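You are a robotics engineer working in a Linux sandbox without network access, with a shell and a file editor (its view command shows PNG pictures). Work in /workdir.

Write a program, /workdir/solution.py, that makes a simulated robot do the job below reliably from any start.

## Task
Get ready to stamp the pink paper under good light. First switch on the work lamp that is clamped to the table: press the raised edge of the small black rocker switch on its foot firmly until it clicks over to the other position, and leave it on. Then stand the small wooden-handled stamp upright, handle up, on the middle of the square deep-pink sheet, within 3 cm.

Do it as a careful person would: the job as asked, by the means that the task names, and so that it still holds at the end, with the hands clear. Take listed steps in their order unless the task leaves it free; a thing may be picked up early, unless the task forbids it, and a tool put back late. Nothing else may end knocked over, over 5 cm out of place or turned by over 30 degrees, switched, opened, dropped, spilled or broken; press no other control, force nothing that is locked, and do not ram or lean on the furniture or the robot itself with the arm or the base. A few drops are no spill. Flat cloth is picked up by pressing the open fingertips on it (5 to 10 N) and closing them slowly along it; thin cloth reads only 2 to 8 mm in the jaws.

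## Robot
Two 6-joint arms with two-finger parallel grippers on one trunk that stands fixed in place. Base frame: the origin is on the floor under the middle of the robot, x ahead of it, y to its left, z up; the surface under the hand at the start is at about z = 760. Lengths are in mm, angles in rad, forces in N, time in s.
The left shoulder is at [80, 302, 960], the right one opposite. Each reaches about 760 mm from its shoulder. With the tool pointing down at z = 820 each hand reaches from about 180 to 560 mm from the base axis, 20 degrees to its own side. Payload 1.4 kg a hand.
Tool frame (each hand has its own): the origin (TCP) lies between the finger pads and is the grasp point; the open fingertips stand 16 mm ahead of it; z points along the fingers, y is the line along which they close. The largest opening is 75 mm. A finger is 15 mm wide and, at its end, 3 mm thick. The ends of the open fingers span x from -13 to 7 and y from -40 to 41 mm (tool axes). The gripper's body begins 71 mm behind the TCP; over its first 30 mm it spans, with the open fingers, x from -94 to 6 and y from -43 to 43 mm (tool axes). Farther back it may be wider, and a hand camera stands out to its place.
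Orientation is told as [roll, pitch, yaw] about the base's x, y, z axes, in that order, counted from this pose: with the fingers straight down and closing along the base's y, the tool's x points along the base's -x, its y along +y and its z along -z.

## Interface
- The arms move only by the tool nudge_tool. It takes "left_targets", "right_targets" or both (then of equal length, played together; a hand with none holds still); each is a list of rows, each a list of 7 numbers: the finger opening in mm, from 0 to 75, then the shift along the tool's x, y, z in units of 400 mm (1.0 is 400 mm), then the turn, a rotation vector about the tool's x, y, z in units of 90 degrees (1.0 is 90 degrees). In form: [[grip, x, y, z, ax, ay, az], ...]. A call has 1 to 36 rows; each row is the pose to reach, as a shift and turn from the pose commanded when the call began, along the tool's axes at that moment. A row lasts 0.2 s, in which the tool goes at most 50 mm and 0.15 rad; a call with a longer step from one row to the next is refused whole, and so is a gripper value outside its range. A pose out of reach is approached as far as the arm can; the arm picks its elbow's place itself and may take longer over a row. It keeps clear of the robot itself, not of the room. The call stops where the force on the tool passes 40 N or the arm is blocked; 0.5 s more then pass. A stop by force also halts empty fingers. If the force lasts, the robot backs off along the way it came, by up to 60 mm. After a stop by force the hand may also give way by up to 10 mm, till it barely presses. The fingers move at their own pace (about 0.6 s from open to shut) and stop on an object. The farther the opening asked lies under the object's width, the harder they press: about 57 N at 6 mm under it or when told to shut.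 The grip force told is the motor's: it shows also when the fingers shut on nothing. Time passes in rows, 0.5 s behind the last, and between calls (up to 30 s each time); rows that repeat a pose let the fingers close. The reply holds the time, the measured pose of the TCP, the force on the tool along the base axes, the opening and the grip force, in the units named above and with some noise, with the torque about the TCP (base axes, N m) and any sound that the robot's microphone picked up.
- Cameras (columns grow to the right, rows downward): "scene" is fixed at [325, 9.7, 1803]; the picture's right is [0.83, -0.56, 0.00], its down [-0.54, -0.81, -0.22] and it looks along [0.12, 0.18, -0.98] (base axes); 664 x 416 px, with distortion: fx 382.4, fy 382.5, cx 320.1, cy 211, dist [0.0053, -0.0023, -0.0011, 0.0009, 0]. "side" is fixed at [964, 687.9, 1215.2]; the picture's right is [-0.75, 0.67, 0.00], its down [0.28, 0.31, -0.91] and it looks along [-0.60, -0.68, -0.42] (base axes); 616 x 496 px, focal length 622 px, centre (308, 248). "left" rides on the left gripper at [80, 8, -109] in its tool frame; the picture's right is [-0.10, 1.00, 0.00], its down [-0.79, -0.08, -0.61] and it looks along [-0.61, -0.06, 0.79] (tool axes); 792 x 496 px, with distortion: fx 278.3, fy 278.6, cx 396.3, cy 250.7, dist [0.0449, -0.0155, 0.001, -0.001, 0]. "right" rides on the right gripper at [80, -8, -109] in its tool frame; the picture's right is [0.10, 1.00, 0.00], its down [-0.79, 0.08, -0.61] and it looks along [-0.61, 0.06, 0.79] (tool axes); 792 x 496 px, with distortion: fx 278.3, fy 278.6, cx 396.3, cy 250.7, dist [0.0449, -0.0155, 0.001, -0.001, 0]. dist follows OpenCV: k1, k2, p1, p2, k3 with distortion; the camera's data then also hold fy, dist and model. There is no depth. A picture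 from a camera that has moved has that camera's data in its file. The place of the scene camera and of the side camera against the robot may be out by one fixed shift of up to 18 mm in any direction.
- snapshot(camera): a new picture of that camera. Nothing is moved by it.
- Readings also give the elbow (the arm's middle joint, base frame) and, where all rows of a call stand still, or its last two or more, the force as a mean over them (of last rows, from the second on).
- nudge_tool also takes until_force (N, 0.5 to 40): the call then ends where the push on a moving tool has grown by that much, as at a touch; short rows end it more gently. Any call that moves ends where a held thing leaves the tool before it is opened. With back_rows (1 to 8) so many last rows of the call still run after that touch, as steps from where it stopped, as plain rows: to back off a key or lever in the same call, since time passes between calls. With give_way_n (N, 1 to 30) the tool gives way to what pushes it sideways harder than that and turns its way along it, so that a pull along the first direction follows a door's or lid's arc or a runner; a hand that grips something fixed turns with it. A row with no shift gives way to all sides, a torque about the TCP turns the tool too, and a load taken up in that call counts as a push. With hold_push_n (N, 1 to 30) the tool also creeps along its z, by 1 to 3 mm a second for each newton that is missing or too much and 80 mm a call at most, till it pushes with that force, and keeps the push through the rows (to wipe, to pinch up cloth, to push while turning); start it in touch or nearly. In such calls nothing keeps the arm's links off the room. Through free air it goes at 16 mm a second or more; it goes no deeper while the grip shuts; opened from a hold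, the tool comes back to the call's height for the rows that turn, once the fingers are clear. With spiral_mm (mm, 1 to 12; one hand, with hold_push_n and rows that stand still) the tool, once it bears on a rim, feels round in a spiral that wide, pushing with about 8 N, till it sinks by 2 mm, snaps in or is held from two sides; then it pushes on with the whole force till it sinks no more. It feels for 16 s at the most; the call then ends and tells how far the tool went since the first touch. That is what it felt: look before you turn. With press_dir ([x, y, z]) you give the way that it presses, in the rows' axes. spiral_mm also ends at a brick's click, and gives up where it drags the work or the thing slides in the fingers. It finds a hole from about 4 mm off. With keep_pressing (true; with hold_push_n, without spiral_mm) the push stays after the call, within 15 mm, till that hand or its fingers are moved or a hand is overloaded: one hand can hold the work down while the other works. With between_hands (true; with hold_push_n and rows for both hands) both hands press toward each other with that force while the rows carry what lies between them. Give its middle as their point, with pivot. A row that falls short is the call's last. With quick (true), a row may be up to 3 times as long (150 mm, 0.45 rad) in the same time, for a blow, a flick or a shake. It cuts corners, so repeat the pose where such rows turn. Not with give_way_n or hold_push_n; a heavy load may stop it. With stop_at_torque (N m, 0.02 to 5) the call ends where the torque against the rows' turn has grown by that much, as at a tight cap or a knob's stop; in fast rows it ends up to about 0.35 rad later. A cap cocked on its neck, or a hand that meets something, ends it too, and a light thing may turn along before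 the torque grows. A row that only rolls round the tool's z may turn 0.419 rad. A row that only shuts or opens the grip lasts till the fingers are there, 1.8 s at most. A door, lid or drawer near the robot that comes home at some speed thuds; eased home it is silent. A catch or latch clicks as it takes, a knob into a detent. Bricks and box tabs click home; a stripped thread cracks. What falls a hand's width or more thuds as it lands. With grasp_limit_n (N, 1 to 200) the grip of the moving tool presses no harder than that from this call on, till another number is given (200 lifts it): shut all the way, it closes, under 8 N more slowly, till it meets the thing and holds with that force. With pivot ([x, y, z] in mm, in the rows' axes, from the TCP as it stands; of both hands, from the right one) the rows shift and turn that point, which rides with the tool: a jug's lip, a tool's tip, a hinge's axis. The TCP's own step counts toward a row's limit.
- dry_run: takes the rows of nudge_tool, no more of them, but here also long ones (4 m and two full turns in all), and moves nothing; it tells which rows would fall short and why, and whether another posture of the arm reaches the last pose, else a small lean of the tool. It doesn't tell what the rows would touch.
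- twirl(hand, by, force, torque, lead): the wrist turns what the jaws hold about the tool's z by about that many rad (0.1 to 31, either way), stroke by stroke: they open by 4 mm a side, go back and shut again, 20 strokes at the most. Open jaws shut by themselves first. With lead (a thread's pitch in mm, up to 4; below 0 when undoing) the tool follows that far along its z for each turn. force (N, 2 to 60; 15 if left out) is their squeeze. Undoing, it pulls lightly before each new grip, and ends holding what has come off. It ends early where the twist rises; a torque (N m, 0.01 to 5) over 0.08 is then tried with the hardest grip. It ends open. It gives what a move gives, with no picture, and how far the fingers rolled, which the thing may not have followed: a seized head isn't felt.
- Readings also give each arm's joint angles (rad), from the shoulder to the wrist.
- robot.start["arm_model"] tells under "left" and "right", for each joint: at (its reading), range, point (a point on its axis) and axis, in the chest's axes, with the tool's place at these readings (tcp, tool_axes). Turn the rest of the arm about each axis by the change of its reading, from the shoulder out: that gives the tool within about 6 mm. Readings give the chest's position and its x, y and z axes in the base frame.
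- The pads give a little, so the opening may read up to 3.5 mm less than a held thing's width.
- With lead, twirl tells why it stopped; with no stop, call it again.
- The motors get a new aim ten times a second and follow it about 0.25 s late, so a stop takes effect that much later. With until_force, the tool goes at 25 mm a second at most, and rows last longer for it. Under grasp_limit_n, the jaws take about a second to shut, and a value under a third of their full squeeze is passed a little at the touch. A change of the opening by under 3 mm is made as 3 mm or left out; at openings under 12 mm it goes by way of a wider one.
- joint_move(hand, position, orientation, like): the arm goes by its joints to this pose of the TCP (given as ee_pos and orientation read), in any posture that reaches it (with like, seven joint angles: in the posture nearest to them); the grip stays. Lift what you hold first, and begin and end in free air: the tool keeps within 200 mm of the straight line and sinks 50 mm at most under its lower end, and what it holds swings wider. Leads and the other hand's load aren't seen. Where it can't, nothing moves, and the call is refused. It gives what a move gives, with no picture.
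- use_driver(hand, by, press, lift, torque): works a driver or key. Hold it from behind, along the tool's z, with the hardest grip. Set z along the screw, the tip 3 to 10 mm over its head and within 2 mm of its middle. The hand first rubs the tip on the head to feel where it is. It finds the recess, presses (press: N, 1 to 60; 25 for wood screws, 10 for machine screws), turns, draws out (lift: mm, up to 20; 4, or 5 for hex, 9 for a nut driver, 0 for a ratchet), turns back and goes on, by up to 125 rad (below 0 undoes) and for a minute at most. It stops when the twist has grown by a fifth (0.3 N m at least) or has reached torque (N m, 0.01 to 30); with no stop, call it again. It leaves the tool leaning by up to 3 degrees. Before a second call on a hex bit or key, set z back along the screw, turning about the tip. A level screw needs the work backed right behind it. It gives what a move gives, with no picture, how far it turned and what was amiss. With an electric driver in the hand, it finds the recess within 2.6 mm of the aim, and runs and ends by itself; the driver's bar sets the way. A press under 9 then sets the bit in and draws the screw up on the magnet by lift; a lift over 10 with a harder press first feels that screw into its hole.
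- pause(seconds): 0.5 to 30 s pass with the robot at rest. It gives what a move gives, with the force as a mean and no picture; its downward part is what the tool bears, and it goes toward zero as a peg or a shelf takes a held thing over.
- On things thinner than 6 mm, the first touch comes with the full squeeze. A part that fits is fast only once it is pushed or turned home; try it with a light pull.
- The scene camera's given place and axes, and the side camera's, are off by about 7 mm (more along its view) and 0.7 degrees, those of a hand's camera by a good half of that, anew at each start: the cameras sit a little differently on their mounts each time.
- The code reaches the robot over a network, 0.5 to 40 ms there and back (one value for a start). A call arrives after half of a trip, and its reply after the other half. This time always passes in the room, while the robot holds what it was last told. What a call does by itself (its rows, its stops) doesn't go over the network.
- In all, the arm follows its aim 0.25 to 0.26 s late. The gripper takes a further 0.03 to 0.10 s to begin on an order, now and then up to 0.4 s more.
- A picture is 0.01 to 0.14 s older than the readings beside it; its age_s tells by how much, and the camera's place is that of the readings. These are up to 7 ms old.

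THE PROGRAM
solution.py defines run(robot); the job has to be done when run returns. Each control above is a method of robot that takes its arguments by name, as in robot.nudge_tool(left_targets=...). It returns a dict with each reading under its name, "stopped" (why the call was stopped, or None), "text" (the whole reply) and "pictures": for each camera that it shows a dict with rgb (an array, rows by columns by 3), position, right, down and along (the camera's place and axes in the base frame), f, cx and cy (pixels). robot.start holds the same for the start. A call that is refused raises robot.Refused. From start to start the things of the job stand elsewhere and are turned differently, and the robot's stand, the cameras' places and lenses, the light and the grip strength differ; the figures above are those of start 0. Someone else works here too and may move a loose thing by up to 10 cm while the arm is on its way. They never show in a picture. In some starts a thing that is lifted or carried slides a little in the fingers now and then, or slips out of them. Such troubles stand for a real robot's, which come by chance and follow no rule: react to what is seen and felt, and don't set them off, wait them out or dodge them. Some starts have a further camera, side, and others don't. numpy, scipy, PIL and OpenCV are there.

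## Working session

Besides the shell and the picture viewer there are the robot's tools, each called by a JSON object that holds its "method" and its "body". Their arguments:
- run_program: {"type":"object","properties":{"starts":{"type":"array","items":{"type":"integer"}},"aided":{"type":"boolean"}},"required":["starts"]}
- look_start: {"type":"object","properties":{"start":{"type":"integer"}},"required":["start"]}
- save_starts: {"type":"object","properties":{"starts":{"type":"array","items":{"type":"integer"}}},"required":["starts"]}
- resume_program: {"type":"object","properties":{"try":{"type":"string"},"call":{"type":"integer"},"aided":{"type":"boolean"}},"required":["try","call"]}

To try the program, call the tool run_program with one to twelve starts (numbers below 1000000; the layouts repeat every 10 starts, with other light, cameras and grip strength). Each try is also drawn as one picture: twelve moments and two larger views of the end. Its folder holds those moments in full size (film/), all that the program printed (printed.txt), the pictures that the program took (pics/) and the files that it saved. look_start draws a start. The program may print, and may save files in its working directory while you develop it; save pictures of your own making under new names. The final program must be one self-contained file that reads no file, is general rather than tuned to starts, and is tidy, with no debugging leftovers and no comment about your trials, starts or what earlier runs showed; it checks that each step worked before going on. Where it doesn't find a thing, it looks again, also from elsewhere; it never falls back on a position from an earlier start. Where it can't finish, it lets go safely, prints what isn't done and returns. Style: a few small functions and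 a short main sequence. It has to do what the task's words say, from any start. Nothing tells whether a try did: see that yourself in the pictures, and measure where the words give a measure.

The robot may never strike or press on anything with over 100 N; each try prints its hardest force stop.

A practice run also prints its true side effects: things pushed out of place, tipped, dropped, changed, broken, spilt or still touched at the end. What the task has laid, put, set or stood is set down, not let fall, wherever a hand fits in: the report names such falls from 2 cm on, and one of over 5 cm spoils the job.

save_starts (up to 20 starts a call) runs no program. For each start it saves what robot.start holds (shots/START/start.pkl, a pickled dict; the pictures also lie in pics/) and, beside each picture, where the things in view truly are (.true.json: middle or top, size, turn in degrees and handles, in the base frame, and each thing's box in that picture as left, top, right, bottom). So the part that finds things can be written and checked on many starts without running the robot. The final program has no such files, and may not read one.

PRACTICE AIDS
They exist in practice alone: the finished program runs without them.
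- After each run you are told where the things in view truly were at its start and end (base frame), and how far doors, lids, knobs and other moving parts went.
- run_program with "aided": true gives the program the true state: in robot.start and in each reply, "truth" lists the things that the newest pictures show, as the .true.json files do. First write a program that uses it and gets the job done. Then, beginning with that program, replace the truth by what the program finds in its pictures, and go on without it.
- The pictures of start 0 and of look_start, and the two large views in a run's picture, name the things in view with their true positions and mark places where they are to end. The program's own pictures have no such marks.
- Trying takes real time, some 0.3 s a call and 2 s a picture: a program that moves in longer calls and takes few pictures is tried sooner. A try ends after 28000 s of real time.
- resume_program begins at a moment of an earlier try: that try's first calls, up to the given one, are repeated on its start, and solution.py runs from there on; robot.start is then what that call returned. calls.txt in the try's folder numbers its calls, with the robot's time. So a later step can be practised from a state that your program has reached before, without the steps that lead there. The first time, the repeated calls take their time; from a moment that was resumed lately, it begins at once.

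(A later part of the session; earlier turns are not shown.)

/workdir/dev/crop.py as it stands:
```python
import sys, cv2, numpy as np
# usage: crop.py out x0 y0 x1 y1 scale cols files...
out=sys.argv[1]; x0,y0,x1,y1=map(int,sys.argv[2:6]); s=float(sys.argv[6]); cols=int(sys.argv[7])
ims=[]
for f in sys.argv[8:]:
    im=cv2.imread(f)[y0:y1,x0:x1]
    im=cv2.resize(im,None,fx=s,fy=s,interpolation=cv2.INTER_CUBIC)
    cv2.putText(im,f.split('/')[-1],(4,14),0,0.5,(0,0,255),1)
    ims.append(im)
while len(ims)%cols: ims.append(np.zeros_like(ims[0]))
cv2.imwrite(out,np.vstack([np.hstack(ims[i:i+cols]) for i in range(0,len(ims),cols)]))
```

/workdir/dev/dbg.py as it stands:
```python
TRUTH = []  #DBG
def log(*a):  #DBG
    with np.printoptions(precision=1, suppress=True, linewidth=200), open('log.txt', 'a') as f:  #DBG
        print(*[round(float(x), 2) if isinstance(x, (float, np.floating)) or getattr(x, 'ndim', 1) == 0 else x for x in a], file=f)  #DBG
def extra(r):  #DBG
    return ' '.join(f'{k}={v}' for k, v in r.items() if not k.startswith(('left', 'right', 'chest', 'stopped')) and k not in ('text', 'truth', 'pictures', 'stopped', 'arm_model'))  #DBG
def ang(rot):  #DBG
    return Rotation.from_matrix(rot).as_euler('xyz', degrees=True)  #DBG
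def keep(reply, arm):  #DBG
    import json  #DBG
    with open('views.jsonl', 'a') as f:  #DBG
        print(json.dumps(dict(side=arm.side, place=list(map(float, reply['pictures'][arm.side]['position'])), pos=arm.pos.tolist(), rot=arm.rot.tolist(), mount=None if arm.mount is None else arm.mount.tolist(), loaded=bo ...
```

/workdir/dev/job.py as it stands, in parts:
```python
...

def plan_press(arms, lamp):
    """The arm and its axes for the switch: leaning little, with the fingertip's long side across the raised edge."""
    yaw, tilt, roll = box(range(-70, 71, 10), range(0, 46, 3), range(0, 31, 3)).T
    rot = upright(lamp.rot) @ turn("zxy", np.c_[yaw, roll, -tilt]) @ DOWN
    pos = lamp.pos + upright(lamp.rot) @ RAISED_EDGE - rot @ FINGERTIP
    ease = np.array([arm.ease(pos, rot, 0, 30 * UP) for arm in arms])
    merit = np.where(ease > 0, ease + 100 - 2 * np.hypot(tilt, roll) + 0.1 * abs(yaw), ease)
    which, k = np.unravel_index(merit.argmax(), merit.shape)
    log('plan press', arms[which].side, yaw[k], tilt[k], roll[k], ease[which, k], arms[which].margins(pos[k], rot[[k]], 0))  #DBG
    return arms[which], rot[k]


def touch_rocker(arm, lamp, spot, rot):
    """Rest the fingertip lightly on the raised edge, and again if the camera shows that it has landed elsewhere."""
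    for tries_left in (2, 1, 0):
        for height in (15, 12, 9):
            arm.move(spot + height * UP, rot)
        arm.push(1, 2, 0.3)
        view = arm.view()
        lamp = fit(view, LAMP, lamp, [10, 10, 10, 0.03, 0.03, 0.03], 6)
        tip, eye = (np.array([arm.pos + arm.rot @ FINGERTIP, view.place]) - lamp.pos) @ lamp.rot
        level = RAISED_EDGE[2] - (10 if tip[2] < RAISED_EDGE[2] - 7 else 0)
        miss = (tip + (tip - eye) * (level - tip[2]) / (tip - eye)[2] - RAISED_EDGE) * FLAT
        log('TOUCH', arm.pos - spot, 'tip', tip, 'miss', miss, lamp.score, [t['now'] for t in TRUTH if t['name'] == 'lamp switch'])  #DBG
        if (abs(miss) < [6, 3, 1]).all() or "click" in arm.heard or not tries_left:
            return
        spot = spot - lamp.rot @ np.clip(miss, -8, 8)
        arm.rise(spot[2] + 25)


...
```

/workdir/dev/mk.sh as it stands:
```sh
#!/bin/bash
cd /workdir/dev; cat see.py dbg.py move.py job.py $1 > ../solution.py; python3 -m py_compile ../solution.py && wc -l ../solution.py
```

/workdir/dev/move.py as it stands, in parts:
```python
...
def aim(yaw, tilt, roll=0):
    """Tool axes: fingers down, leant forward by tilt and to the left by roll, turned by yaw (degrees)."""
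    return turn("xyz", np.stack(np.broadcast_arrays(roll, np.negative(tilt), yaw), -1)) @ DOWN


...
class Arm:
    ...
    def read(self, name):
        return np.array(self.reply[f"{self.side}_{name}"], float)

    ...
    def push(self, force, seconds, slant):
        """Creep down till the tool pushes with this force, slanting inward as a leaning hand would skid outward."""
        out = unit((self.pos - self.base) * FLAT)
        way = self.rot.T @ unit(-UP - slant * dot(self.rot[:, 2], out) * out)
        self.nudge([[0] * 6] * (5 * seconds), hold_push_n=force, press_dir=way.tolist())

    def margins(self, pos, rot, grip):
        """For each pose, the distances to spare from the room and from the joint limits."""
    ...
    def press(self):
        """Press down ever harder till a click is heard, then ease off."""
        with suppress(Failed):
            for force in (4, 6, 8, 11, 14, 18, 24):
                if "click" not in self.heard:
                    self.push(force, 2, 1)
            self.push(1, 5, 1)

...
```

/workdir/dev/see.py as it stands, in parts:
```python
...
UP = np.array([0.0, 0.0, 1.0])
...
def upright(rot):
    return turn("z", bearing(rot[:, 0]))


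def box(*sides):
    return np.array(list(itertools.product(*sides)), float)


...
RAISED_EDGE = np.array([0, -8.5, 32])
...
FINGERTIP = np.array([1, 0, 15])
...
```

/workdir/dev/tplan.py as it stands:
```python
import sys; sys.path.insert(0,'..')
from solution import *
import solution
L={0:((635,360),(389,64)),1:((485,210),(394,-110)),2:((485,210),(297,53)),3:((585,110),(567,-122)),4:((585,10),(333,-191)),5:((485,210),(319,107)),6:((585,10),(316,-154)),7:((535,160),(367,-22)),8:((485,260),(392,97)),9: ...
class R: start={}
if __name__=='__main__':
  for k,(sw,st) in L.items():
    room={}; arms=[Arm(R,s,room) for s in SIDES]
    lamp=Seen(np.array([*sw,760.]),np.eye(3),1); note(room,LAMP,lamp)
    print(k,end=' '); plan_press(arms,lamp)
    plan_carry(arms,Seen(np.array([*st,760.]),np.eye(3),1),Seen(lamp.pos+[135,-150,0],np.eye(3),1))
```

{"method": "resume_program", "body": {"try": "015_start14", "call": 16, "aided": true}}

```text
start 14: the program ran to its end; ended at 105 s after 63 calls; force stops 0; side effects: lamp switch is still touched; picture: runs/016_start14/film.png
truly, at the start (base frame, mm): lamp switch middle [585.0, 10.0, 785.0], turned to -12.0 degrees (shut -12.0, open 12.0); star stamp middle [333.0, -191.0, 791.0], turned 153.0 degrees; pink sheet middle [720.0, -140.0, 760.0], its own corners [[640.0, -73.0, 760.0], [653.0, -220.0, 760.0], [800.0, -207.0, 760.0], [787.0, -60.0, 760.0]], 100% lying open; lamp arm middle [585.0, -128.0, 1253.0], turned to 0.0 degrees (shut 0.0, open 60.0); left table drawer middle [420.0, -260.0, 660.0], slid to -0.0 (shut 0.0, open 320.0); pink woven strip middle [575.0, -335.0, 760.0], its own corners [[554.0, -256.0, 760.0], [571.0, -417.0, 760.0], [596.0, -414.0, 760.0], [579.0, -253.0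, 760.0]], 100% lying open; lamp head middle [584.0, -393.0, 1208.0], turned to 0.0 degrees (shut 0.0, open 45.0); orange woven strip middle [605.0, -332.0, 761.0], its own corners [[584.0, -250.0, 761.0], [601.0, -416.0, 761.0], [626.0, -413.0, 761.0], [609.0, -248.0, 761.0]], 100% lying open
truly, at the end (base frame, mm): lamp switch middle [585.0, 9.0, 785.0], turned to 12.0 degrees (shut -12.0, open 12.0); star stamp middle [333.0, -191.0, 791.0], turned 153.0 degrees; pink sheet middle [720.0, -140.0, 760.0], its own corners [[640.0, -73.0, 760.0], [653.0, -220.0, 760.0], [800.0, -207.0, 760.0], [787.0, -60.0, 760.0]], 100% lying open; woven paper mat middle [620.0, -330.0, 761.0], its own corners [[528.0, -264.0, 760.0], [543.0, -414.0, 760.0], [712.0, -396.0, 760.0], [697.0, -247.0, 760.0]], 100% lying open; orange woven strip middle [605.0, -332.0, 761.0], its own corners [[584.0, -250.0, 761.0], [601.0, -416.0, 761.0], [626.0, -413.0, 761.0], [609.0, -248.0, 761.0]], 100% lying open; purple woven strip middle [635.0, -329.0, 761.0], its own corners [[614.0, -249.0, 760.0], [631.0, -410.0, 760.0], [656.0, -408.0, 760.0], [639.0, -247.0, 760.0]], 100% lying open; left table drawer middle [420.0, -260.0, 660.0], slid to -0.0 (shut 0.0, open 320.0); pink woven strip middle [575.0, -335.0, 760.0], its own corners [[554.0, -256.0, 760.0], [571.0, -417.0, 760.0], [596.0, -414.0, 760.0], [579.0, -253.0, 760.0]], 100% lying open; white woven strip middle [665.0, -325.0, 761.0], its own corners [[644.0, -244.0, 761.0], [661.0, -409.0, 761.0], [686.0, -407.0, 760.0], [668.0, -242.0, 760.0]], 100% lying open; work lamp cord middle [917.0, 18.0, 777.0]; yellow sheet middle [850.0, -340.0, 760.0], its own corners [[783.0, -230.0, 760.0], [769.0, -440.0, 760.0], [916.0, -450.0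, 760.0], [931.0, -241.0, 760.0]], 100% lying open
truly, parts that move: lamp switch turns from -12 (shut) to 12 (open) degrees: -12 at the start, -12 to 12 on the way, 12 at the end; lamp arm turns from 0 (shut) to 60 (open) degrees: 0 at the start, 0 to 0 on the way, 0 at the end; left table drawer slides from 0 (shut) to 320 (open) mm: -0 at the start, -0 to -0 on the way, -0 at the end; lamp head turns from 0 (shut) to 45 (open) degrees: 0 at the start, 0 to 0 on the way, 0 at the end
slant 0.9 [0. 0. 0.]
0 rad 1.4 lat 0.1 z -0.2 Fr 3.0 Fz 3.8 defl 0.9 
1 rad 1.4 lat -0.2 z -1.8 Fr 4.4 Fz 4.0 defl 1.5 
2 rad 1.3 lat -0.5 z -2.0 Fr 3.2 Fz 4.5 defl 2.2 
3 rad 1.5 lat -0.2 z -2.7 Fr 4.4 Fz 4.3 defl 2.7 
4 rad 1.4 lat -0.2 z -2.9 Fr 3.8 Fz 5.4 defl 3.4 
5 rad 1.1 lat -0.8 z -3.1 Fr 3.2 Fz 3.7 defl 4.1 
6 rad 1.1 lat -0.7 z -3.4 Fr 3.1 Fz 4.5 defl 4.8 
7 rad 1.1 lat -0.7 z -3.4 Fr 3.9 Fz 5.5 defl 5.4 
8 rad 1.1 lat -0.8 z -3.6 Fr 4.6 Fz 3.9 defl 6.1 
9 rad 1.0 lat -1.2 z -4.2 Fr 4.5 Fz 4.8 defl 6.7 
10 rad 0.9 lat -1.2 z -4.3 Fr 4.0 Fz 5.8 defl 7.4 
11 rad 0.8 lat -1.3 z -4.7 Fr 3.6 Fz 6.1 defl 8.2 
12 rad 0.8 lat -1.5 z -4.9 Fr 4.1 Fz 4.4 defl 8.7 
13 rad 0.0 lat -1.9 z -5.8 Fr 3.7 Fz 4.4 defl 9.1 click
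slant 1.3 [-0.2  0.2 -3. ]
0 rad 0.1 lat -0.1 z -0.3 Fr 2.7 Fz 4.6 defl 1.9 click
1 rad -0.1 lat -0.3 z -0.6 Fr 3.3 Fz 4.6 defl 2.9 click
2 rad -0.2 lat -0.4 z -0.8 Fr 1.6 Fz 5.0 defl 3.8 click
3 rad -0.2 lat -0.5 z -1.1 Fr 3.6 Fz 4.1 defl 4.7 click
4 rad -0.2 lat -0.7 z -1.4 Fr 4.5 Fz 3.8 defl 5.6 click
5 rad -0.4 lat -0.7 z -1.8 Fr 4.8 Fz 3.4 defl 6.7 click
6 rad -0.5 lat -0.7 z -2.2 Fr 4.8 Fz 4.3 defl 7.4 click
7 rad -0.7 lat -1.2 z -2.3 Fr 6.2 Fz 2.6 defl 8.4 click
8 rad -1.5 lat -1.0 z -2.9 Fr 6.2 Fz 3.2 defl 9.1 click
9 rad -3.5 lat -1.6 z -3.0 Fr 6.4 Fz 2.6 defl 9.6 click
10 rad -5.4 lat -1.5 z -3.6 Fr 6.5 Fz 3.2 defl 10.2 click
11 rad -6.9 lat -1.4 z -4.3 Fr 4.7 Fz 2.9 defl 10.8 click
12 rad -8.4 lat -1.6 z -4.4 Fr 5.5 Fz 3.3 defl 11.4 click
13 rad -15.0 lat -1.5 z -9.7 Fr 2.0 Fz 5.1 defl 10.7 click
slant 0.6 [-0.5 -0.8 -2.3]
0 rad 0.5 lat 0.7 z -0.5 Fr 2.0 Fz 3.1 defl 2.1 click
1 rad 1.0 lat 0.9 z -0.6 Fr 1.9 Fz 3.9 defl 2.5 click
2 rad 1.5 lat 1.2 z -0.8 Fr 3.0 Fz 4.9 defl 3.1 click
3 rad 1.6 lat 1.1 z -1.0 Fr 1.4 Fz 5.6 defl 3.6 click
4 rad 1.7 lat 1.2 z -1.3 Fr 1.9 Fz 6.0 defl 4.1 click
5 rad 1.9 lat 1.2 z -1.5 Fr 0.5 Fz 5.8 defl 4.7 click
6 rad 2.1 lat 1.2 z -1.6 Fr 2.1 Fz 5.6 defl 5.2 click
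7 rad 2.3 lat 1.4 z -2.0 Fr 0.7 Fz 6.7 defl 5.6 click
8 rad 2.5 lat 1.4 z -2.2 Fr 0.2 Fz 7.6 defl 6.0 click
9 rad 2.7 lat 1.0 z -2.3 Fr 0.2 Fz 7.6 defl 6.6 click
10 rad 3.0 lat 1.0 z -2.5 Fr 0.3 Fz 8.1 defl 7.2 click
11 rad 3.0 lat 0.9 z -2.6 Fr -0.9 Fz 7.9 defl 7.7 click
12 rad 3.2 lat 0.9 z -2.7 Fr -0.6 Fz 8.5 defl 8.0 click
13 rad 3.3 lat 1.0 z -3.0 Fr -2.0 Fz 9.0 defl 8.5 click
```

```bash
cd /workdir/dev; python3 - <<'EOF'
j=open('job.py').read()
old=j[j.index('def plan_press'):j.index('def touch_rocker')]
new='''def plan_press(arms, lamp):
    """The arm and its axes for the switch: the fingertip lies across the raised edge, with its outer end lower."""
    yaw, tilt, roll = box(range(-90, -29, 5), range(-30, -11, 3), range(0, 46, 3)).T
    rot = upright(lamp.rot) @ aim(yaw, tilt, roll)
    pos = lamp.pos + upright(lamp.rot) @ RAISED_EDGE - rot @ FINGERTIP
    ease = np.array([arm.ease(pos, rot, 0, 30 * UP) for arm in arms])
    merit = np.where(ease > 0, ease + 200 + 2 * (tilt - roll), ease)
    which, k = np.unravel_index(merit.argmax(), merit.shape)
    log('plan press', arms[which].side, yaw[k], tilt[k], roll[k], ease[which, k], arms[which].margins(pos[k], rot[[k]], 0))  #DBG
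    return arms[which], rot[k]


'''
j=j.replace(old,new)
open('job.py','w').write(j)
m=open('move.py').read()
m=m.replace("self.push(force, 2, 1)","self.push(force, 2, 1.4)").replace("self.push(1, 5, 1)","self.push(1, 5, 1.4)")
open('move.py','w').write(m)
EOF
cat > e2.py <<'EOF'


def stand_stamp(robot, arms):
    pass
EOF
./mk.sh e2.py; rm -f log.txt; python3 tplan.py >/dev/null; grep press log.txt; rm log.txt
```

```text
667 ../solution.py
plan press left -80.0 -12.0 24.0 65.0 (array([15.9]), array([42.3]))
plan press left -50.0 -12.0 12.0 64.48 (array([17.7]), array([39.8]))
plan press left -50.0 -12.0 12.0 64.48 (array([17.7]), array([39.8]))
plan press left -90.0 -12.0 30.0 65.0 (array([18.6]), array([46.2]))
plan press right -75.0 -12.0 21.0 61.05 (array([20.7]), array([35.5]))
plan press left -50.0 -12.0 12.0 64.48 (array([17.7]), array([39.8]))
plan press right -75.0 -12.0 21.0 61.05 (array([20.7]), array([35.5]))
plan press left -75.0 -12.0 21.0 63.7 (array([14.3]), array([46.]))
plan press left -45.0 -12.0 9.0 65.0 (array([15.4]), array([43.7]))
plan press left -45.0 -12.0 9.0 65.0 (array([15.4]), array([43.7]))
```

{"method": "run_program", "body": {"starts": [14,0,3,1], "aided": true}}

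```text
start 14: the program ran to its end; ended at 44 s after 23 calls; force stops 0; side effects: none; picture: runs/017_start14/film.png
truly, at the start (base frame, mm): lamp switch middle [585.0, 10.0, 785.0], turned to -12.0 degrees (shut -12.0, open 12.0); star stamp middle [333.0, -191.0, 791.0], turned 153.0 degrees; pink sheet middle [720.0, -140.0, 760.0], its own corners [[640.0, -73.0, 760.0], [653.0, -220.0, 760.0], [800.0, -207.0, 760.0], [787.0, -60.0, 760.0]], 100% lying open; lamp arm middle [585.0, -128.0, 1253.0], turned to 0.0 degrees (shut 0.0, open 60.0); left table drawer middle [420.0, -260.0, 660.0], slid to -0.0 (shut 0.0, open 320.0); pink woven strip middle [575.0, -335.0, 760.0], its own corners [[554.0, -256.0, 760.0], [571.0, -417.0, 760.0], [596.0, -414.0, 760.0], [579.0, -253.0, 760.0]], 100% lying open; lamp head middle [584.0, -393.0, 1208.0], turned to 0.0 degrees (shut 0.0, open 45.0); orange woven strip middle [605.0, -332.0, 761.0], its own corners [[584.0, -250.0, 761.0], [601.0, -416.0, 761.0], [626.0, -413.0, 761.0], [609.0, -248.0, 761.0]], 100% lying open
truly, at the end (base frame, mm): lamp switch middle [585.0, 9.0, 785.0], turned to 12.0 degrees (shut -12.0, open 12.0); star stamp middle [333.0, -191.0, 791.0], turned 153.0 degrees; pink sheet middle [720.0, -140.0, 760.0], its own corners [[640.0, -73.0, 760.0], [653.0, -220.0, 760.0], [800.0, -207.0, 760.0], [787.0, -60.0, 760.0]], 100% lying open; green paper offcut middle [535.0, -475.0, 761.0], its own corners [[515.0, -446.0, 761.0], [544.0, -509.0, 762.0], [555.0, -504.0, 762.0], [526.0, -441.0, 761.0]], 100% lying open; left table drawer middle [420.0, -260.0, 660.0], slid to -0.0 (shut 0.0, open 320.0); pink woven strip middle [575.0, -335.0, 760.0],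 its own corners [[554.0, -256.0, 760.0], [571.0, -417.0, 760.0], [596.0, -414.0, 760.0], [579.0, -253.0, 760.0]], 100% lying open; pink paper offcut middle [585.0, -465.0, 761.0], its own corners [[591.0, -437.0, 761.0], [563.0, -484.0, 761.0], [580.0, -494.0, 761.0], [607.0, -446.0, 761.0]], 100% lying open; orange woven strip middle [605.0, -332.0, 761.0], its own corners [[584.0, -250.0, 761.0], [601.0, -416.0, 761.0], [626.0, -413.0, 761.0], [609.0, -248.0, 761.0]], 100% lying open; woven paper mat middle [620.0, -330.0, 761.0], its own corners [[528.0, -264.0, 760.0], [543.0, -414.0, 760.0], [712.0, -396.0, 760.0], [697.0, -247.0, 760.0]], 100% lying open; purple woven strip middle [635.0, -329.0, 761.0], its own corners [[614.0, -249.0, 760.0], [631.0, -410.0, 760.0], [656.0, -408.0, 760.0], [639.0, -247.0, 760.0]], 100% lying open; purple paper offcut middle [645.0, -488.0, 761.0], its own corners [[621.0, -489.0, 761.0], [663.0, -504.0, 762.0], [669.0, -488.0, 762.0], [627.0, -472.0, 761.0]], 100% lying open; white woven strip middle [665.0, -325.0, 761.0], its own corners [[644.0, -244.0, 761.0], [661.0, -409.0, 761.0], [686.0, -407.0, 760.0], [668.0, -242.0, 760.0]], 100% lying open; lamp head middle [584.0, -393.0, 1208.0], turned to 0.0 degrees (shut 0.0, open 45.0); middle table drawer middle [420.0, -750.0, 660.0], slid to 0.0 (shut 0.0, open 320.0)
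truly, parts that move: lamp switch turns from -12 (shut) to 12 (open) degrees: -12 at the start, -12 to 12 on the way, 12 at the end; lamp arm turns from 0 (shut) to 60 (open) degrees: 0 at the start, 0 to 0 on the way, 0 at the end; left table drawer slides from 0 (shut) to 320 (open) mm: -0 at the start, -0 to -0 on the way, -0 at the end; lamp head turns from 0 (shut) to 45 (open) degrees: 0 at the start, 0 to 0 on the way, 0 at the end; middle table drawer slides from 0 (shut) to 320 (open) mm: 0 at the start, 0 to 0 on the way, 0 at the end

start 0: the program ran to its end; ended at 39 s after 22 calls; force stops 0; side effects: none; picture: runs/017_start0/film.png
truly, at the start (base frame, mm): lamp switch middle [635.0, 361.0, 785.0], turned to -12.0 degrees (shut -12.0, open 12.0); star stamp middle [389.0, 64.0, 791.0], turned 9.0 degrees; pink sheet middle [770.0, 210.0, 760.0], its own corners [[690.0, 277.0, 760.0], [703.0, 130.0, 760.0], [850.0, 143.0, 760.0], [837.0, 290.0, 760.0]], 100% lying open; green paper offcut middle [585.0, -125.0, 761.0], its own corners [[565.0, -96.0, 761.0], [595.0, -159.0, 762.0], [605.0, -154.0, 762.0], [576.0, -91.0, 761.0]], 100% lying open; folded white sheet middle [664.0, -412.0, 762.0], its own corners [[717.0, -299.0, 760.0], [757.0, -502.0, 760.0], [756.0, -504.0, 761.0], [713.0, -298.0, 761.0]], 52% lying open; pink paper offcut middle [635.0, -115.0, 761.0], its own corners [[641.0, -87.0, 761.0], [613.0, -134.0, 761.0], [630.0, -144.0, 761.0], [657.0, -96.0, 761.0]], 100% lying open; purple paper offcut middle [695.0, -138.0, 761.0], its own corners [[671.0, -139.0, 761.0], [713.0, -154.0, 762.0], [719.0, -137.0, 762.0], [677.0, -122.0, 761.0]], 100% lying open; lamp arm middle [635.0, 222.0, 1253.0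], turned to 0.0 degrees (shut 0.0, open 60.0); pink woven strip middle [625.0, 15.0, 760.0], its own corners [[604.0, 95.0, 760.0], [621.0, -67.0, 760.0], [646.0, -64.0, 760.0], [629.0, 97.0, 760.0]], 100% lying open; artificial rose posy middle [806.0, -210.0, 781.0], turned -90.0 degrees; orange woven strip middle [655.0, 18.0, 761.0], its own corners [[634.0, 100.0, 761.0], [651.0, -65.0, 761.0], [676.0, -63.0, 761.0], [659.0, 102.0, 761.0]], 100% lying open; woven paper mat middle [670.0, 20.0, 761.0], its own corners [[578.0, 86.0, 760.0], [593.0, -63.0, 760.0], [762.0, -46.0, 760.0], [747.0, 104.0, 760.0]], 100% lying open; red mechanical pencil middle [704.0, -587.0, 764.0], turned 114.0 degrees
truly, at the end (base frame, mm): lamp switch middle [635.0, 359.0, 785.0], turned to 12.0 degrees (shut -12.0, open 12.0); star stamp middle [389.0, 64.0, 791.0], turned 9.0 degrees; pink sheet middle [770.0, 210.0, 760.0], its own corners [[690.0, 277.0, 760.0], [703.0, 130.0, 760.0], [850.0, 143.0, 760.0], [837.0, 290.0, 760.0]], 100% lying open; middle table drawer middle [470.0, -400.0, 660.0], slid to 0.0 (shut 0.0, open 320.0); folded white sheet middle [664.0, -412.0, 762.0], its own corners [[717.0, -299.0, 760.0], [757.0, -502.0, 760.0], [756.0, -504.0, 761.0], [713.0, -298.0, 761.0]], 52% lying open; green paper offcut middle [585.0, -125.0, 761.0], its own corners [[565.0, -96.0, 761.0], [595.0, -159.0, 762.0], [605.0, -154.0, 762.0], [576.0, -91.0, 761.0]], 100% lying open
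truly, parts that move: lamp switch turns from -12 (shut) to 12 (open) degrees: -12 at the start, -12 to 12 on the way, 12 at the end; lamp arm turns from 0 (shut) to 60 (open) degrees: 0 at the start, 0 to 0 on the way, 0 at the end; left table drawer slides from 0 (shut) to 320 (open) mm: -0 at the start, -0 to -0 on the way, -0 at the end; lamp head turns from 0 (shut) to 45 (open) degrees: 0 at the start, 0 to 0 on the way, 0 at the end; middle table drawer slides from 0 (shut) to 320 (open) mm: 0 at the start, 0 to 0 on the way, 0 at the end

start 3: the program ran to its end; ended at 44 s after 23 calls; force stops 0; side effects: none; picture: runs/017_start3/film.png
truly, at the start (base frame, mm): lamp switch middle [585.0, 110.0, 785.0], turned to -12.0 degrees (shut -12.0, open 12.0); star stamp middle [567.0, -122.0, 791.0], turned 61.0 degrees; pink sheet middle [720.0, -40.0, 760.0], its own corners [[640.0, 27.0, 760.0], [653.0, -120.0, 760.0], [800.0, -107.0, 760.0], [787.0, 40.0, 760.0]], 100% lying open; left table drawer middle [420.0, -160.0, 660.0], slid to -0.0 (shut 0.0, open 320.0); lamp arm middle [585.0, -28.0, 1253.0], turned to 0.0 degrees (shut 0.0, open 60.0); lamp head middle [584.0, -293.0, 1208.0], turned to 0.0 degrees (shut 0.0, open 45.0); pink woven strip middle [575.0, -235.0, 760.0], its own corners [[554.0, -156.0, 760.0], [571.0, -317.0, 760.0], [596.0, -314.0, 760.0], [579.0, -153.0, 760.0]], 100% lying open
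truly, at the end (base frame, mm): lamp switch middle [585.0, 109.0, 785.0], turned to 12.0 degrees (shut -12.0, open 12.0); star stamp middle [567.0, -122.0, 791.0], turned 61.0 degrees; pink sheet middle [720.0, -40.0, 760.0], its own corners [[640.0, 27.0, 760.0], [653.0, -120.0, 760.0], [800.0, -107.0, 760.0], [787.0, 40.0, 760.0]], 100% lying open; green paper offcut middle [535.0, -375.0, 761.0], its own corners [[515.0, -346.0, 761.0], [545.0, -409.0, 762.0], [555.0, -404.0, 762.0], [526.0, -341.0, 761.0]], 100% lying open; pink paper offcut middle [585.0, -365.0, 761.0], its own corners [[591.0, -337.0, 761.0], [563.0, -384.0, 761.0], [580.0, -394.0, 761.0], [607.0, -346.0, 761.0]], 100% lying open; pink woven strip middle [575.0, -235.0, 760.0], its own corners [[554.0, -156.0, 760.0], [571.0, -317.0, 760.0], [596.0, -314.0, 760.0], [579.0, -153.0, 760.0]], 100% lying open; middle table drawer middle [420.0, -650.0, 660.0], slid to 0.0 (shut 0.0, open 320.0); purple paper offcut middle [645.0, -388.0, 761.0], its own corners [[621.0, -389.0, 761.0], [663.0, -404.0, 762.0], [669.0, -388.0, 762.0], [627.0, -372.0, 761.0]], 100% lying open; orange woven strip middle [605.0, -232.0, 761.0], its own corners [[584.0, -150.0, 761.0], [601.0, -316.0, 761.0], [626.0, -313.0, 761.0], [609.0, -148.0, 761.0]], 100% lying open; woven paper mat middle [620.0, -230.0, 761.0], its own corners [[528.0, -164.0, 760.0], [543.0, -314.0, 760.0], [712.0, -296.0, 760.0], [697.0, -147.0, 760.0]], 100% lying open; purple woven strip middle [635.0, -229.0, 761.0], its own corners [[614.0, -149.0, 760.0], [631.0, -310.0, 760.0], [656.0, -308.0, 760.0], [639.0, -147.0, 760.0]], 100% lying open; lamp head middle [584.0, -293.0, 1208.0], turned to 0.0 degrees (shut 0.0, open 45.0); white woven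 strip middle [665.0, -225.0, 761.0], its own corners [[644.0, -144.0, 761.0], [661.0, -309.0, 761.0], [686.0, -307.0, 760.0], [668.0, -142.0, 760.0]], 100% lying open; folded white sheet middle [614.0, -662.0, 762.0], its own corners [[667.0, -549.0, 760.0], [707.0, -753.0, 760.0], [706.0, -754.0, 761.0], [663.0, -548.0, 761.0]], 52% lying open
truly, parts that move: lamp switch turns from -12 (shut) to 12 (open) degrees: -12 at the start, -12 to 12 on the way, 12 at the end; left table drawer slides from 0 (shut) to 320 (open) mm: -0 at the start, -0 to -0 on the way, -0 at the end; lamp arm turns from 0 (shut) to 60 (open) degrees: 0 at the start, 0 to 0 on the way, 0 at the end; lamp head turns from 0 (shut) to 45 (open) degrees: 0 at the start, 0 to 0 on the way, 0 at the end; middle table drawer slides from 0 (shut) to 320 (open) mm: 0 at the start, 0 to 0 on the way, 0 at the end

start 1: the program ran to its end; ended at 46 s after 25 calls; force stops 0; side effects: none; picture: runs/017_start1/film.png
truly, at the start (base frame, mm): lamp switch middle [485.0, 211.0, 785.0], turned to -12.0 degrees (shut -12.0, open 12.0); star stamp middle [394.0, -110.0, 791.0], turned -32.0 degrees; pink sheet middle [620.0, 60.0, 760.0], its own corners [[540.0, 127.0, 760.0], [553.0, -20.0, 760.0], [700.0, -7.0, 760.0], [687.0, 140.0, 760.0]], 100% lying open; green paper offcut middle [435.0, -275.0, 761.0], its own corners [[415.0, -246.0, 761.0], [445.0, -309.0, 762.0], [455.0, -304.0, 762.0], [426.0, -241.0, 761.0]], 100% lying open; pink paper offcut middle [485.0, -265.0, 761.0], its own corners [[491.0, -237.0, 761.0], [463.0, -284.0, 761.0], [480.0, -294.0, 761.0], [507.0, -246.0, 761.0]], 100% lying open; purple paper offcut middle [545.0, -288.0,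 761.0], its own corners [[521.0, -289.0, 761.0], [563.0, -304.0, 762.0], [569.0, -287.0, 762.0], [527.0, -272.0, 761.0]], 100% lying open; pink woven strip middle [475.0, -135.0, 760.0], its own corners [[454.0, -55.0, 760.0], [471.0, -217.0, 760.0], [496.0, -214.0, 760.0], [479.0, -53.0, 760.0]], 100% lying open; orange woven strip middle [505.0, -132.0, 761.0], its own corners [[484.0, -50.0, 761.0], [501.0, -215.0, 761.0], [526.0, -213.0, 761.0], [509.0, -48.0, 761.0]], 100% lying open; woven paper mat middle [520.0, -130.0, 761.0], its own corners [[428.0, -64.0, 760.0], [443.0, -213.0, 760.0], [612.0, -196.0, 760.0], [597.0, -46.0, 760.0]], 100% lying open; purple woven strip middle [535.0, -128.0, 761.0], its own corners [[514.0, -49.0, 760.0], [531.0, -210.0, 760.0], [556.0, -208.0, 760.0], [539.0, -47.0, 760.0]], 100% lying open; white woven strip middle [565.0, -125.0, 761.0], its own corners [[544.0, -44.0, 761.0], [561.0, -209.0, 761.0], [586.0, -206.0, 760.0], [568.0, -41.0, 760.0]], 100% lying open; artificial rose posy middle [656.0, -360.0, 781.0], turned -90.0 degrees; folded white sheet middle [514.0, -562.0, 762.0], its own corners [[567.0, -449.0, 760.0], [607.0, -652.0, 760.0], [606.0, -654.0, 761.0], [563.0, -448.0, 761.0]], 52% lying open; lamp head middle [484.0, -193.0, 1208.0], turned to 0.0 degrees (shut 0.0, open 45.0); lamp arm middle [485.0, 72.0, 1253.0], turned to 0.0 degrees (shut 0.0, open 60.0); eraser middle [725.0, -480.0, 766.0], turned -110.0 degrees
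truly, at the end (base frame, mm): lamp switch middle [485.0, 209.0, 785.0], turned to 12.0 degrees (shut -12.0, open 12.0); star stamp middle [394.0, -110.0, 791.0], turned -32.0 degrees; pink sheet middle [620.0, 60.0, 760.0], its own corners [[540.0, 127.0, 760.0], [553.0, -20.0, 760.0], [700.0, -7.0, 760.0], [687.0, 140.0, 760.0]], 100% lying open; green paper offcut middle [435.0, -275.0, 761.0], its own corners [[415.0, -246.0, 761.0], [445.0, -309.0, 762.0], [455.0, -304.0, 762.0], [426.0, -241.0, 761.0]], 100% lying open; pink paper offcut middle [485.0, -265.0, 761.0], its own corners [[491.0, -237.0, 761.0], [463.0, -284.0, 761.0], [480.0, -294.0, 761.0], [507.0, -246.0, 761.0]], 100% lying open; folded white sheet middle [514.0, -562.0, 762.0], its own corners [[567.0, -449.0, 760.0], [607.0, -652.0, 760.0], [606.0, -654.0, 761.0], [563.0, -448.0, 761.0]], 52% lying open; purple paper offcut middle [545.0, -288.0, 761.0], its own corners [[521.0, -289.0, 761.0], [563.0, -304.0, 762.0], [569.0, -287.0, 762.0], [527.0, -272.0, 761.0]], 100% lying open; pink woven strip middle [475.0, -135.0, 760.0], its own corners [[454.0, -55.0, 760.0], [471.0, -217.0, 760.0], [496.0, -214.0, 760.0], [479.0, -53.0, 760.0]], 100% lying open; artificial rose posy middle [656.0, -360.0, 781.0], turned -90.0 degrees; orange woven strip middle [505.0, -132.0, 761.0], its own corners [[484.0, -50.0, 761.0], [501.0, -215.0, 761.0], [526.0, -213.0, 761.0], [509.0, -48.0, 761.0]], 100% lying open; woven paper mat middle [520.0, -130.0, 761.0], its own corners [[428.0, -64.0, 760.0], [443.0, -213.0, 760.0], [612.0, -196.0, 760.0], [597.0, -46.0, 760.0]], 100% lying open; purple woven strip middle [535.0, -128.0, 761.0], its own corners [[514.0, -49.0, 760.0], [531.0, -210.0, 760.0], [556.0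, -208.0, 760.0], [539.0, -47.0, 760.0]], 100% lying open; lamp head middle [484.0, -193.0, 1208.0], turned to 0.0 degrees (shut 0.0, open 45.0); white woven strip middle [565.0, -125.0, 761.0], its own corners [[544.0, -44.0, 761.0], [561.0, -209.0, 761.0], [586.0, -206.0, 760.0], [568.0, -41.0, 760.0]], 100% lying open
truly, parts that move: lamp switch turns from -12 (shut) to 12 (open) degrees: -12 at the start, -12 to 12 on the way, 12 at the end; lamp head turns from 0 (shut) to 45 (open) degrees: 0 at the start, 0 to 0 on the way, 0 at the end; lamp arm turns from 0 (shut) to 60 (open) degrees: 0 at the start, 0 to 0 on the way, 0 at the end
```

```bash
cd /workdir; cat > dev/pr.sh <<'EOF'
#!/bin/bash
for d in /workdir/runs/$1_*; do echo == $(basename $d) $(grep -m1 "plan press" $d/log.txt | cut -c11-40); awk '/^SWITCH/{print; if (/click/) exit} /^(TOUCH|TROUBLE|see lamp)/{print} /^   [lr] [0-9]+ \[/{print}' $d/log.txt | sed -E 's/ +/ /g; s/ w 0.[0-9]//; s/t=.*//' | cut -c1-100 | head -${2:-24}; done
EOF
chmod +x dev/pr.sh; dev/pr.sh 017
```

```text
== 017_start0 left -80.0 -12.0 24.0 65.0 (a
see lamp [638.5 362.9 769.3] [ 3.8 -1.9 -2.9] 0.8
see lamp [636.7 363.7 769.1] [ 4.4 -1.1 -2.7] 0.8
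see lamp [636.3 363.9 769.5] [ 4.4 -0.4 -2.7] 0.75
 l 1 [629. 347.1 807. ] [ 24. 12. -81.] F [ 1.5 -1.6 4.5] 
TOUCH [-0.9 -0.4 -6.5] tip [-1.7 -8. 27.1] miss [-3.5 2.5 0. ] 0.71 [11.7]
 l 1 [628.8 346.2 806.7] [ 25. 13. -80.] F [ 3.3 -2.7 4.7] 
SWITCH click angle 8.16 0.71 [12.0]
== 017_start1 left -50.0 -12.0 12.0 61.92 (
see lamp [472. 210.3 756.9] [-1.8 3.1 1. ] 0.87
see lamp [475.3 213.1 757.9] [-2. 3. 1.3] 0.86
see lamp [477.2 214.4 760. ] [-3.6 2.8 1. ] 0.78
 l 1 [479.9 204. 803.2] [ 12. 12. -51.] F [0.6 0.2 2.8] 
TOUCH [-0. 0.3 -3.6] tip [-0. -8.4 29.2] miss [-1. 0.5 0. ] 0.71 [-11.4]
 l 4 [480.3 204. 802.7] [ 12. 12. -51.] F [ 2.3 -1.4 6.4] 
 l 6 [480.8 202.7 798.3] [ 12. 12. -51.] F [-1.6 -1.8 8.1] 
 l 1 [480.8 202.7 798.8] [ 12. 12. -51.] F [-1.5 -1. 5.2] 
SWITCH click angle 20.08 0.73 [12.0]
== 017_start14 right -75.0 -12.0 24.0 62.88
see lamp [582.3 4.1 754.4] [ 2.5 1.9 -0.7] 0.84
see lamp [585.7 4.2 754.8] [ 2.1 1.7 -0.8] 0.8
see lamp [586.3 4.7 756.5] [ 1.9 1.8 -0.6] 0.8
 r 1 [584.9 -10.7 800. ] [ 25. 12. -73.] F [-1.1 -1.5 6.2] 
TOUCH [ 2.2 -0.1 -1.3] tip [ 0.9 -9.1 32. ] miss [ 0.9 -0.6 0. ] 0.71 [-11.6]
 r 4 [583. -12.1 794.3] [ 27. 13. -72.] F [ 1.9 -0.6 7. ] 
 r 1 [583. -12.1 794.5] [ 27. 13. -72.] F [ 2.9 -0.5 6.4] 
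SWITCH click angle 9.89 0.78 [12.0]
== 017_start3 left -90.0 -12.0 30.0 65.0 (a
see lamp [586.2 103.8 770.3] [ 0.7 -4.2 -0.9] 0.79
see lamp [586.4 107.4 769.9] [ 0.7 -2.1 -0.8] 0.8
see lamp [586. 108.6 769.9] [ 0.8 -1.8 -0.7] 0.77
 l 1 [576.1 96.7 811.7] [ 30. 12. -91.] F [ 0.7 -1.1 3.6] 
TOUCH [-0.8 0.8 -2.2] tip [ 0.6 -7.2 30.3] miss [-0. 2.1 0. ] 0.76 [-11.3]
 l 4 [574.9 95.5 806.5] [ 33. 12. -90.] F [ 1.6 -4.5 5.1] 
 l 1 [574.8 95.5 806.5] [ 33. 12. -90.] F [ 2.1 -4. 4.9] 
SWITCH click angle 7.51 0.63 [12.0]
```

```bash
cd /workdir/dev; fs=""; for s in 14 0 3 1; do f=($(ls ../runs/017_start$s/pics/*.png | grep -E "left|right" | grep -v 000_)); fs="$fs ${f[1]} ${f[4]} ${f[5]}"; done; python3 crop.py /tmp/a.png 200 0 600 330 1.1 3 $fs
```

```text
(no output)
```

View /tmp/a.png

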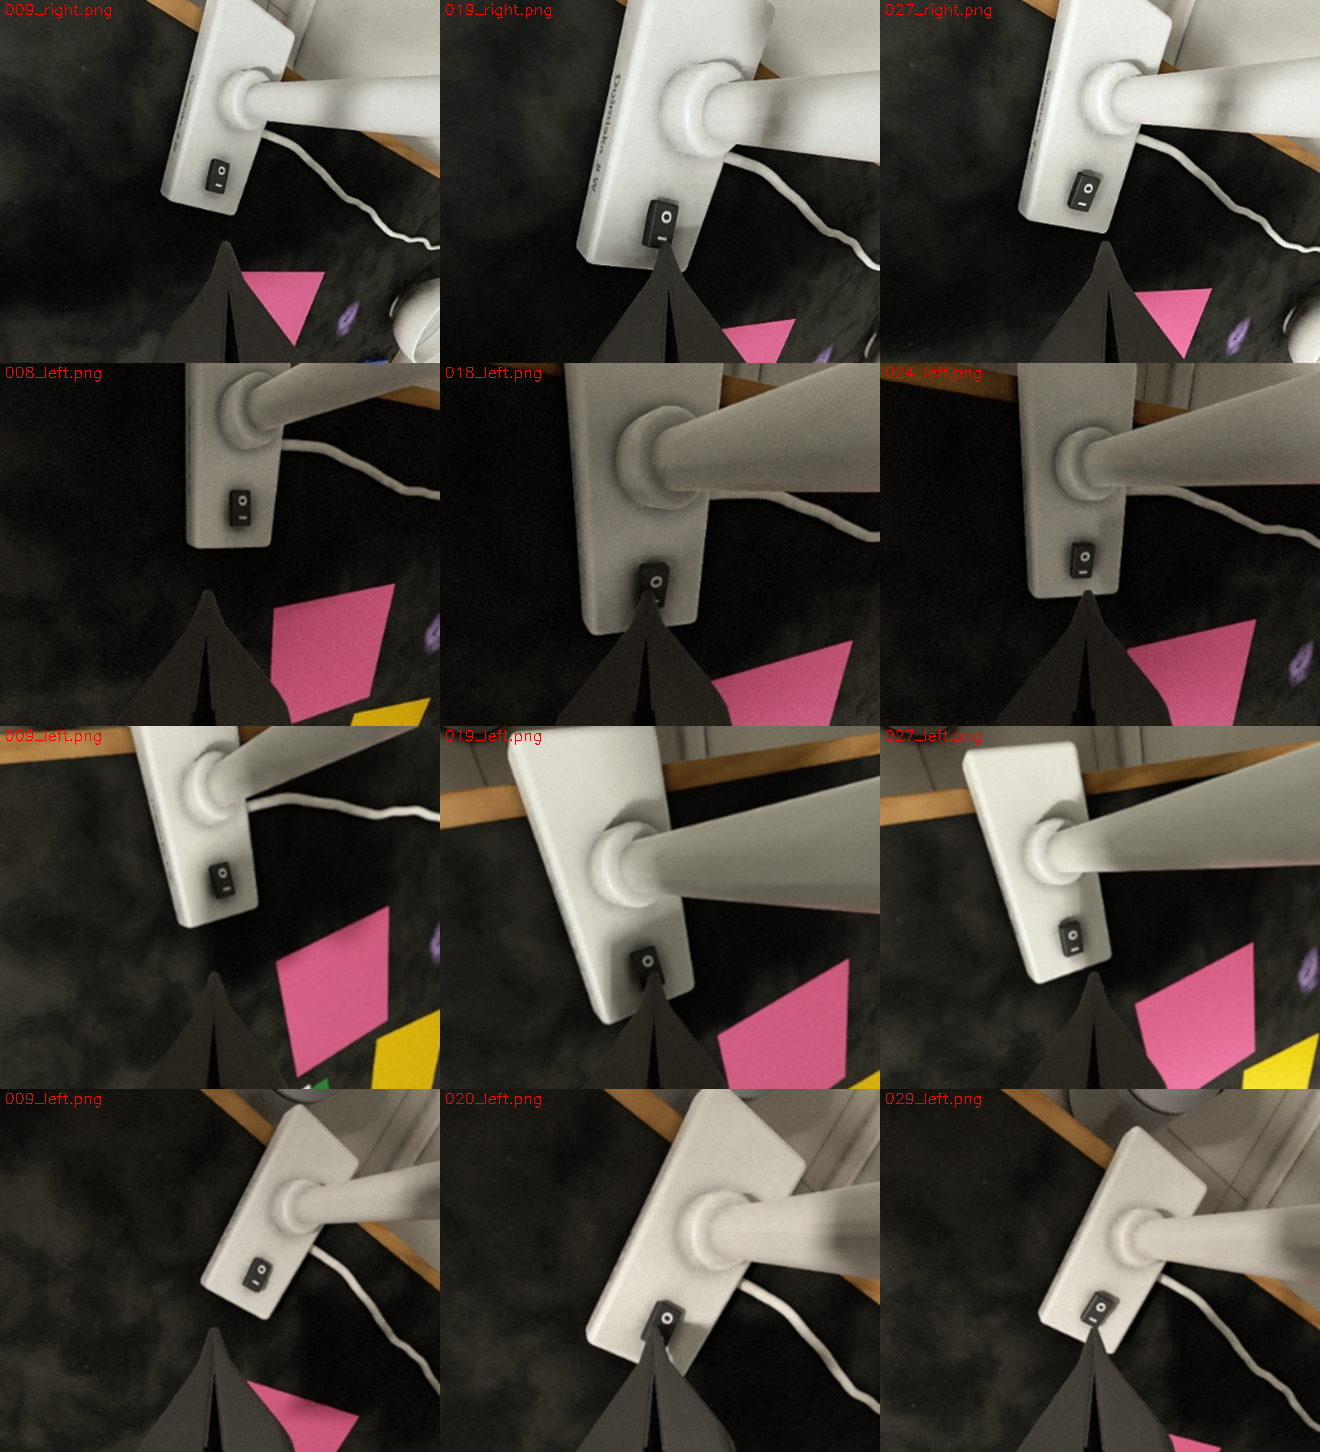

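```bash
cd /workdir; for s in 10 11 19; do echo == $s; awk '/^plan carry/{p=1} p' runs/014_start$s/log.txt | awk '/^see sheet/{p=1} p' | sed -E 's/ +/ /g; s/t=.*//' | cut -c1-150 | head -24; done
```

```text
== 10
see sheet [772.7 213.3 764.4] [ 3.6 -1.6 4.5] 0.78
 held [ 1.2 -0.3 1.3] [ 1.8 -1.9 33.8] 0.9 [([677.0, 220.0, 828.0], 0)]
 to [752.1 216. 841.2]
 l [752.4 218.4 843.2] [ 5. -56. -11.] F [-10.7 1.3 1.1] w 22.4 
closer [-0.4 -0.4 -1. ] 0.79
 travel left legs 1 here/there 12.27 2.64
 to [761.6 214.4 841.2]
 l [762.5 215.6 840.5] [ 6. -56. -12.] F [-9.2 1.6 0.1] w 22.4 
 to [762.5 215.6 830.2]
 l [762.7 214.7 834.5] [ 6. -56. -12.] F [-2.5 0.3 1. ] w 22.4 
 l 2 [763.5 213.6 816.2] [ 6. -59. -12.] F [15. -2. -0.5] w 22.4 
touched 1.0
 to [763.5 213.6 822.2]
 l [761.7 214. 815.9] [ 6. -59. -12.] F [ 6.7 -0.8 -0.4] w 22.3 
 l [756.2 215.1 809. ] [ 6. -57. -12.] F [4.2 0.1 0.1] w 74.5 
 to [706.1 219.7 869. ]
 l [703.5 220.5 861. ] [ 5. -55. -12.] F [ 6.9 -1.1 -1.2] w 74.5 
 to [669. 223.7 903. ]
 l [670.7 223. 905.9] [ 6. -56. -12.] F [ 5.4 -0.7 -0.3] w 74.5 
RESULT [-18.1 7.7 0.1] [-16.7 7.5 -0.8] 0.7 0.74 true [-19. 8. 31.]
 to [286.6 405.7 910. ]
 l [288.2 406. 912.7] [-0. -0. 26.] F [3.2 0.8 0.4] w 74.5 
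== 11
see sheet [616.7 58.8 758.5] [ 2.1 2.5 93.8] 0.78
 held [ 1.4 0.7 -0.7] [ 3.8 4.6 83.3] 0.86 [([552.0, 91.0, 834.0], 1)]
 to [596.7 67.3 836.2]
 l [598.4 69.5 837.3] [ -5. -40. -19.] F [-6.3 3.5 0.3] w 22.0 
closer [ 0.2 -0.6 0.4] 0.79
 to [615.3 58.7 836.2]
 l [615.9 58.7 836.3] [ -5. -40. -19.] F [-5.6 2. 0.3] w 22.0 
 to [615.9 58.7 825.2]
 l [616.9 58.1 829. ] [ -5. -40. -19.] F [0.2 0.4 1.7] w 22.0 
 l 2 [616.4 58.2 808.4] [ -5. -41. -19.] F [ 0. -0.1 2.7] w 22.0 
touched -1.8
 to [616.4 58.2 814.4]
 l [616.1 58.3 808.4] [ -5. -41. -19.] F [-5.7 2.3 1. ] w 22.0 
 l [611.3 59.8 805.6] [ -4. -40. -19.] F [0.4 0.2 1.4] w 75.0 
 to [576.7 76.7 865.6]
 l [578.3 75.4 858.4] [ -4. -40. -19.] F [ 4.6 -1.9 0.4] w 75.0 
 to [554.2 87.2 900.4]
 l [554.1 86.6 900.7] [ -4. -39. -19.] F [ 5.1 -2.2 0.6] w 75.0 
RESULT [-11.4 -3.4 0.5] [-3.1 -7.8 -8.2] 0.82 0.8 true [-13. -2. 31.]
 travel left legs 2 here/there 59.29 84.96
 to [320.3 246.1 905.4]
 l [321.8 246.9 910.5] [ -4. -40. -19.] F [ 3.6 -2. 0.7] w 75.0 
 to [286.6 405.7 910. ]
 l [283. 404.9 909.3] [-0. 1. 24.] F [-2.4 -1.6 -1. ] w 75.0 
== 19
see sheet [615.5 114.7 749.2] [-0.1 3.7 7.4] 0.77
 held [-2.1 -0.7 2.9] [-1.8 6.3 51.6] 0.87 [([543.0, 128.0, 835.0], 5)]
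 to [594.7 121.4 833.8]
 l [594.5 122.3 833.6] [ -5. -36. -15.] F [-6.7 0.9 0.1] w 21.9 
closer [ 1.6 -2.4 3. ] 0.8
 to [615.2 112.7 833.8]
 l [616.4 113.8 833.9] [ -5. -36. -15.] F [-7.3 2.3 0.6] w 21.9 
 to [616.4 113.8 822.8]
 l [617.7 113.9 827.7] [ -5. -36. -15.] F [-1.5 0.6 1. ] w 21.9 
 l 2 [615. 114.7 802.7] [ -5. -37. -15.] F [ 1.6 -0.6 2.7] w 21.9 
touched -5.1
 to [615. 114.7 808.7]
 l [615.1 114.5 802.7] [ -5. -37. -15.] F [-0.1 -0.7 1.2] w 21.9 
 l [612.3 115.3 801.2] [ -5. -36. -15.] F [-0.2 0.4 1.2] w 75.0 
 to [579.5 129.9 861.2]
 l [582.1 126.7 854.1] [ -5. -36. -15.] F [ 4.9 -2.2 -0.5] w 75.0 
 to [559.2 136.8 896.1]
 l [558.5 137.5 894.9] [ -5. -36. -15.] F [ 4.2 -1.6 -0.3] w 75.0 
RESULT [-6.5 -3.7 0.4] [-1.6 -6. -5.1] 0.75 0.8 true [-12. 0. 31.]
 travel left legs 2 here/there 69.27 84.96
 to [322.5 271.6 902.5]
 l [323.8 276. 908. ] [ -6. -18. 5.] F [ 3.5 -0.6 0.5] w 75.0 
 to [286.6 405.7 910. ]
 l [280.4 403.1 908.5] [-0. 0. 25.] F [-2.7 -1.4 -0.4] w 75.0 
```

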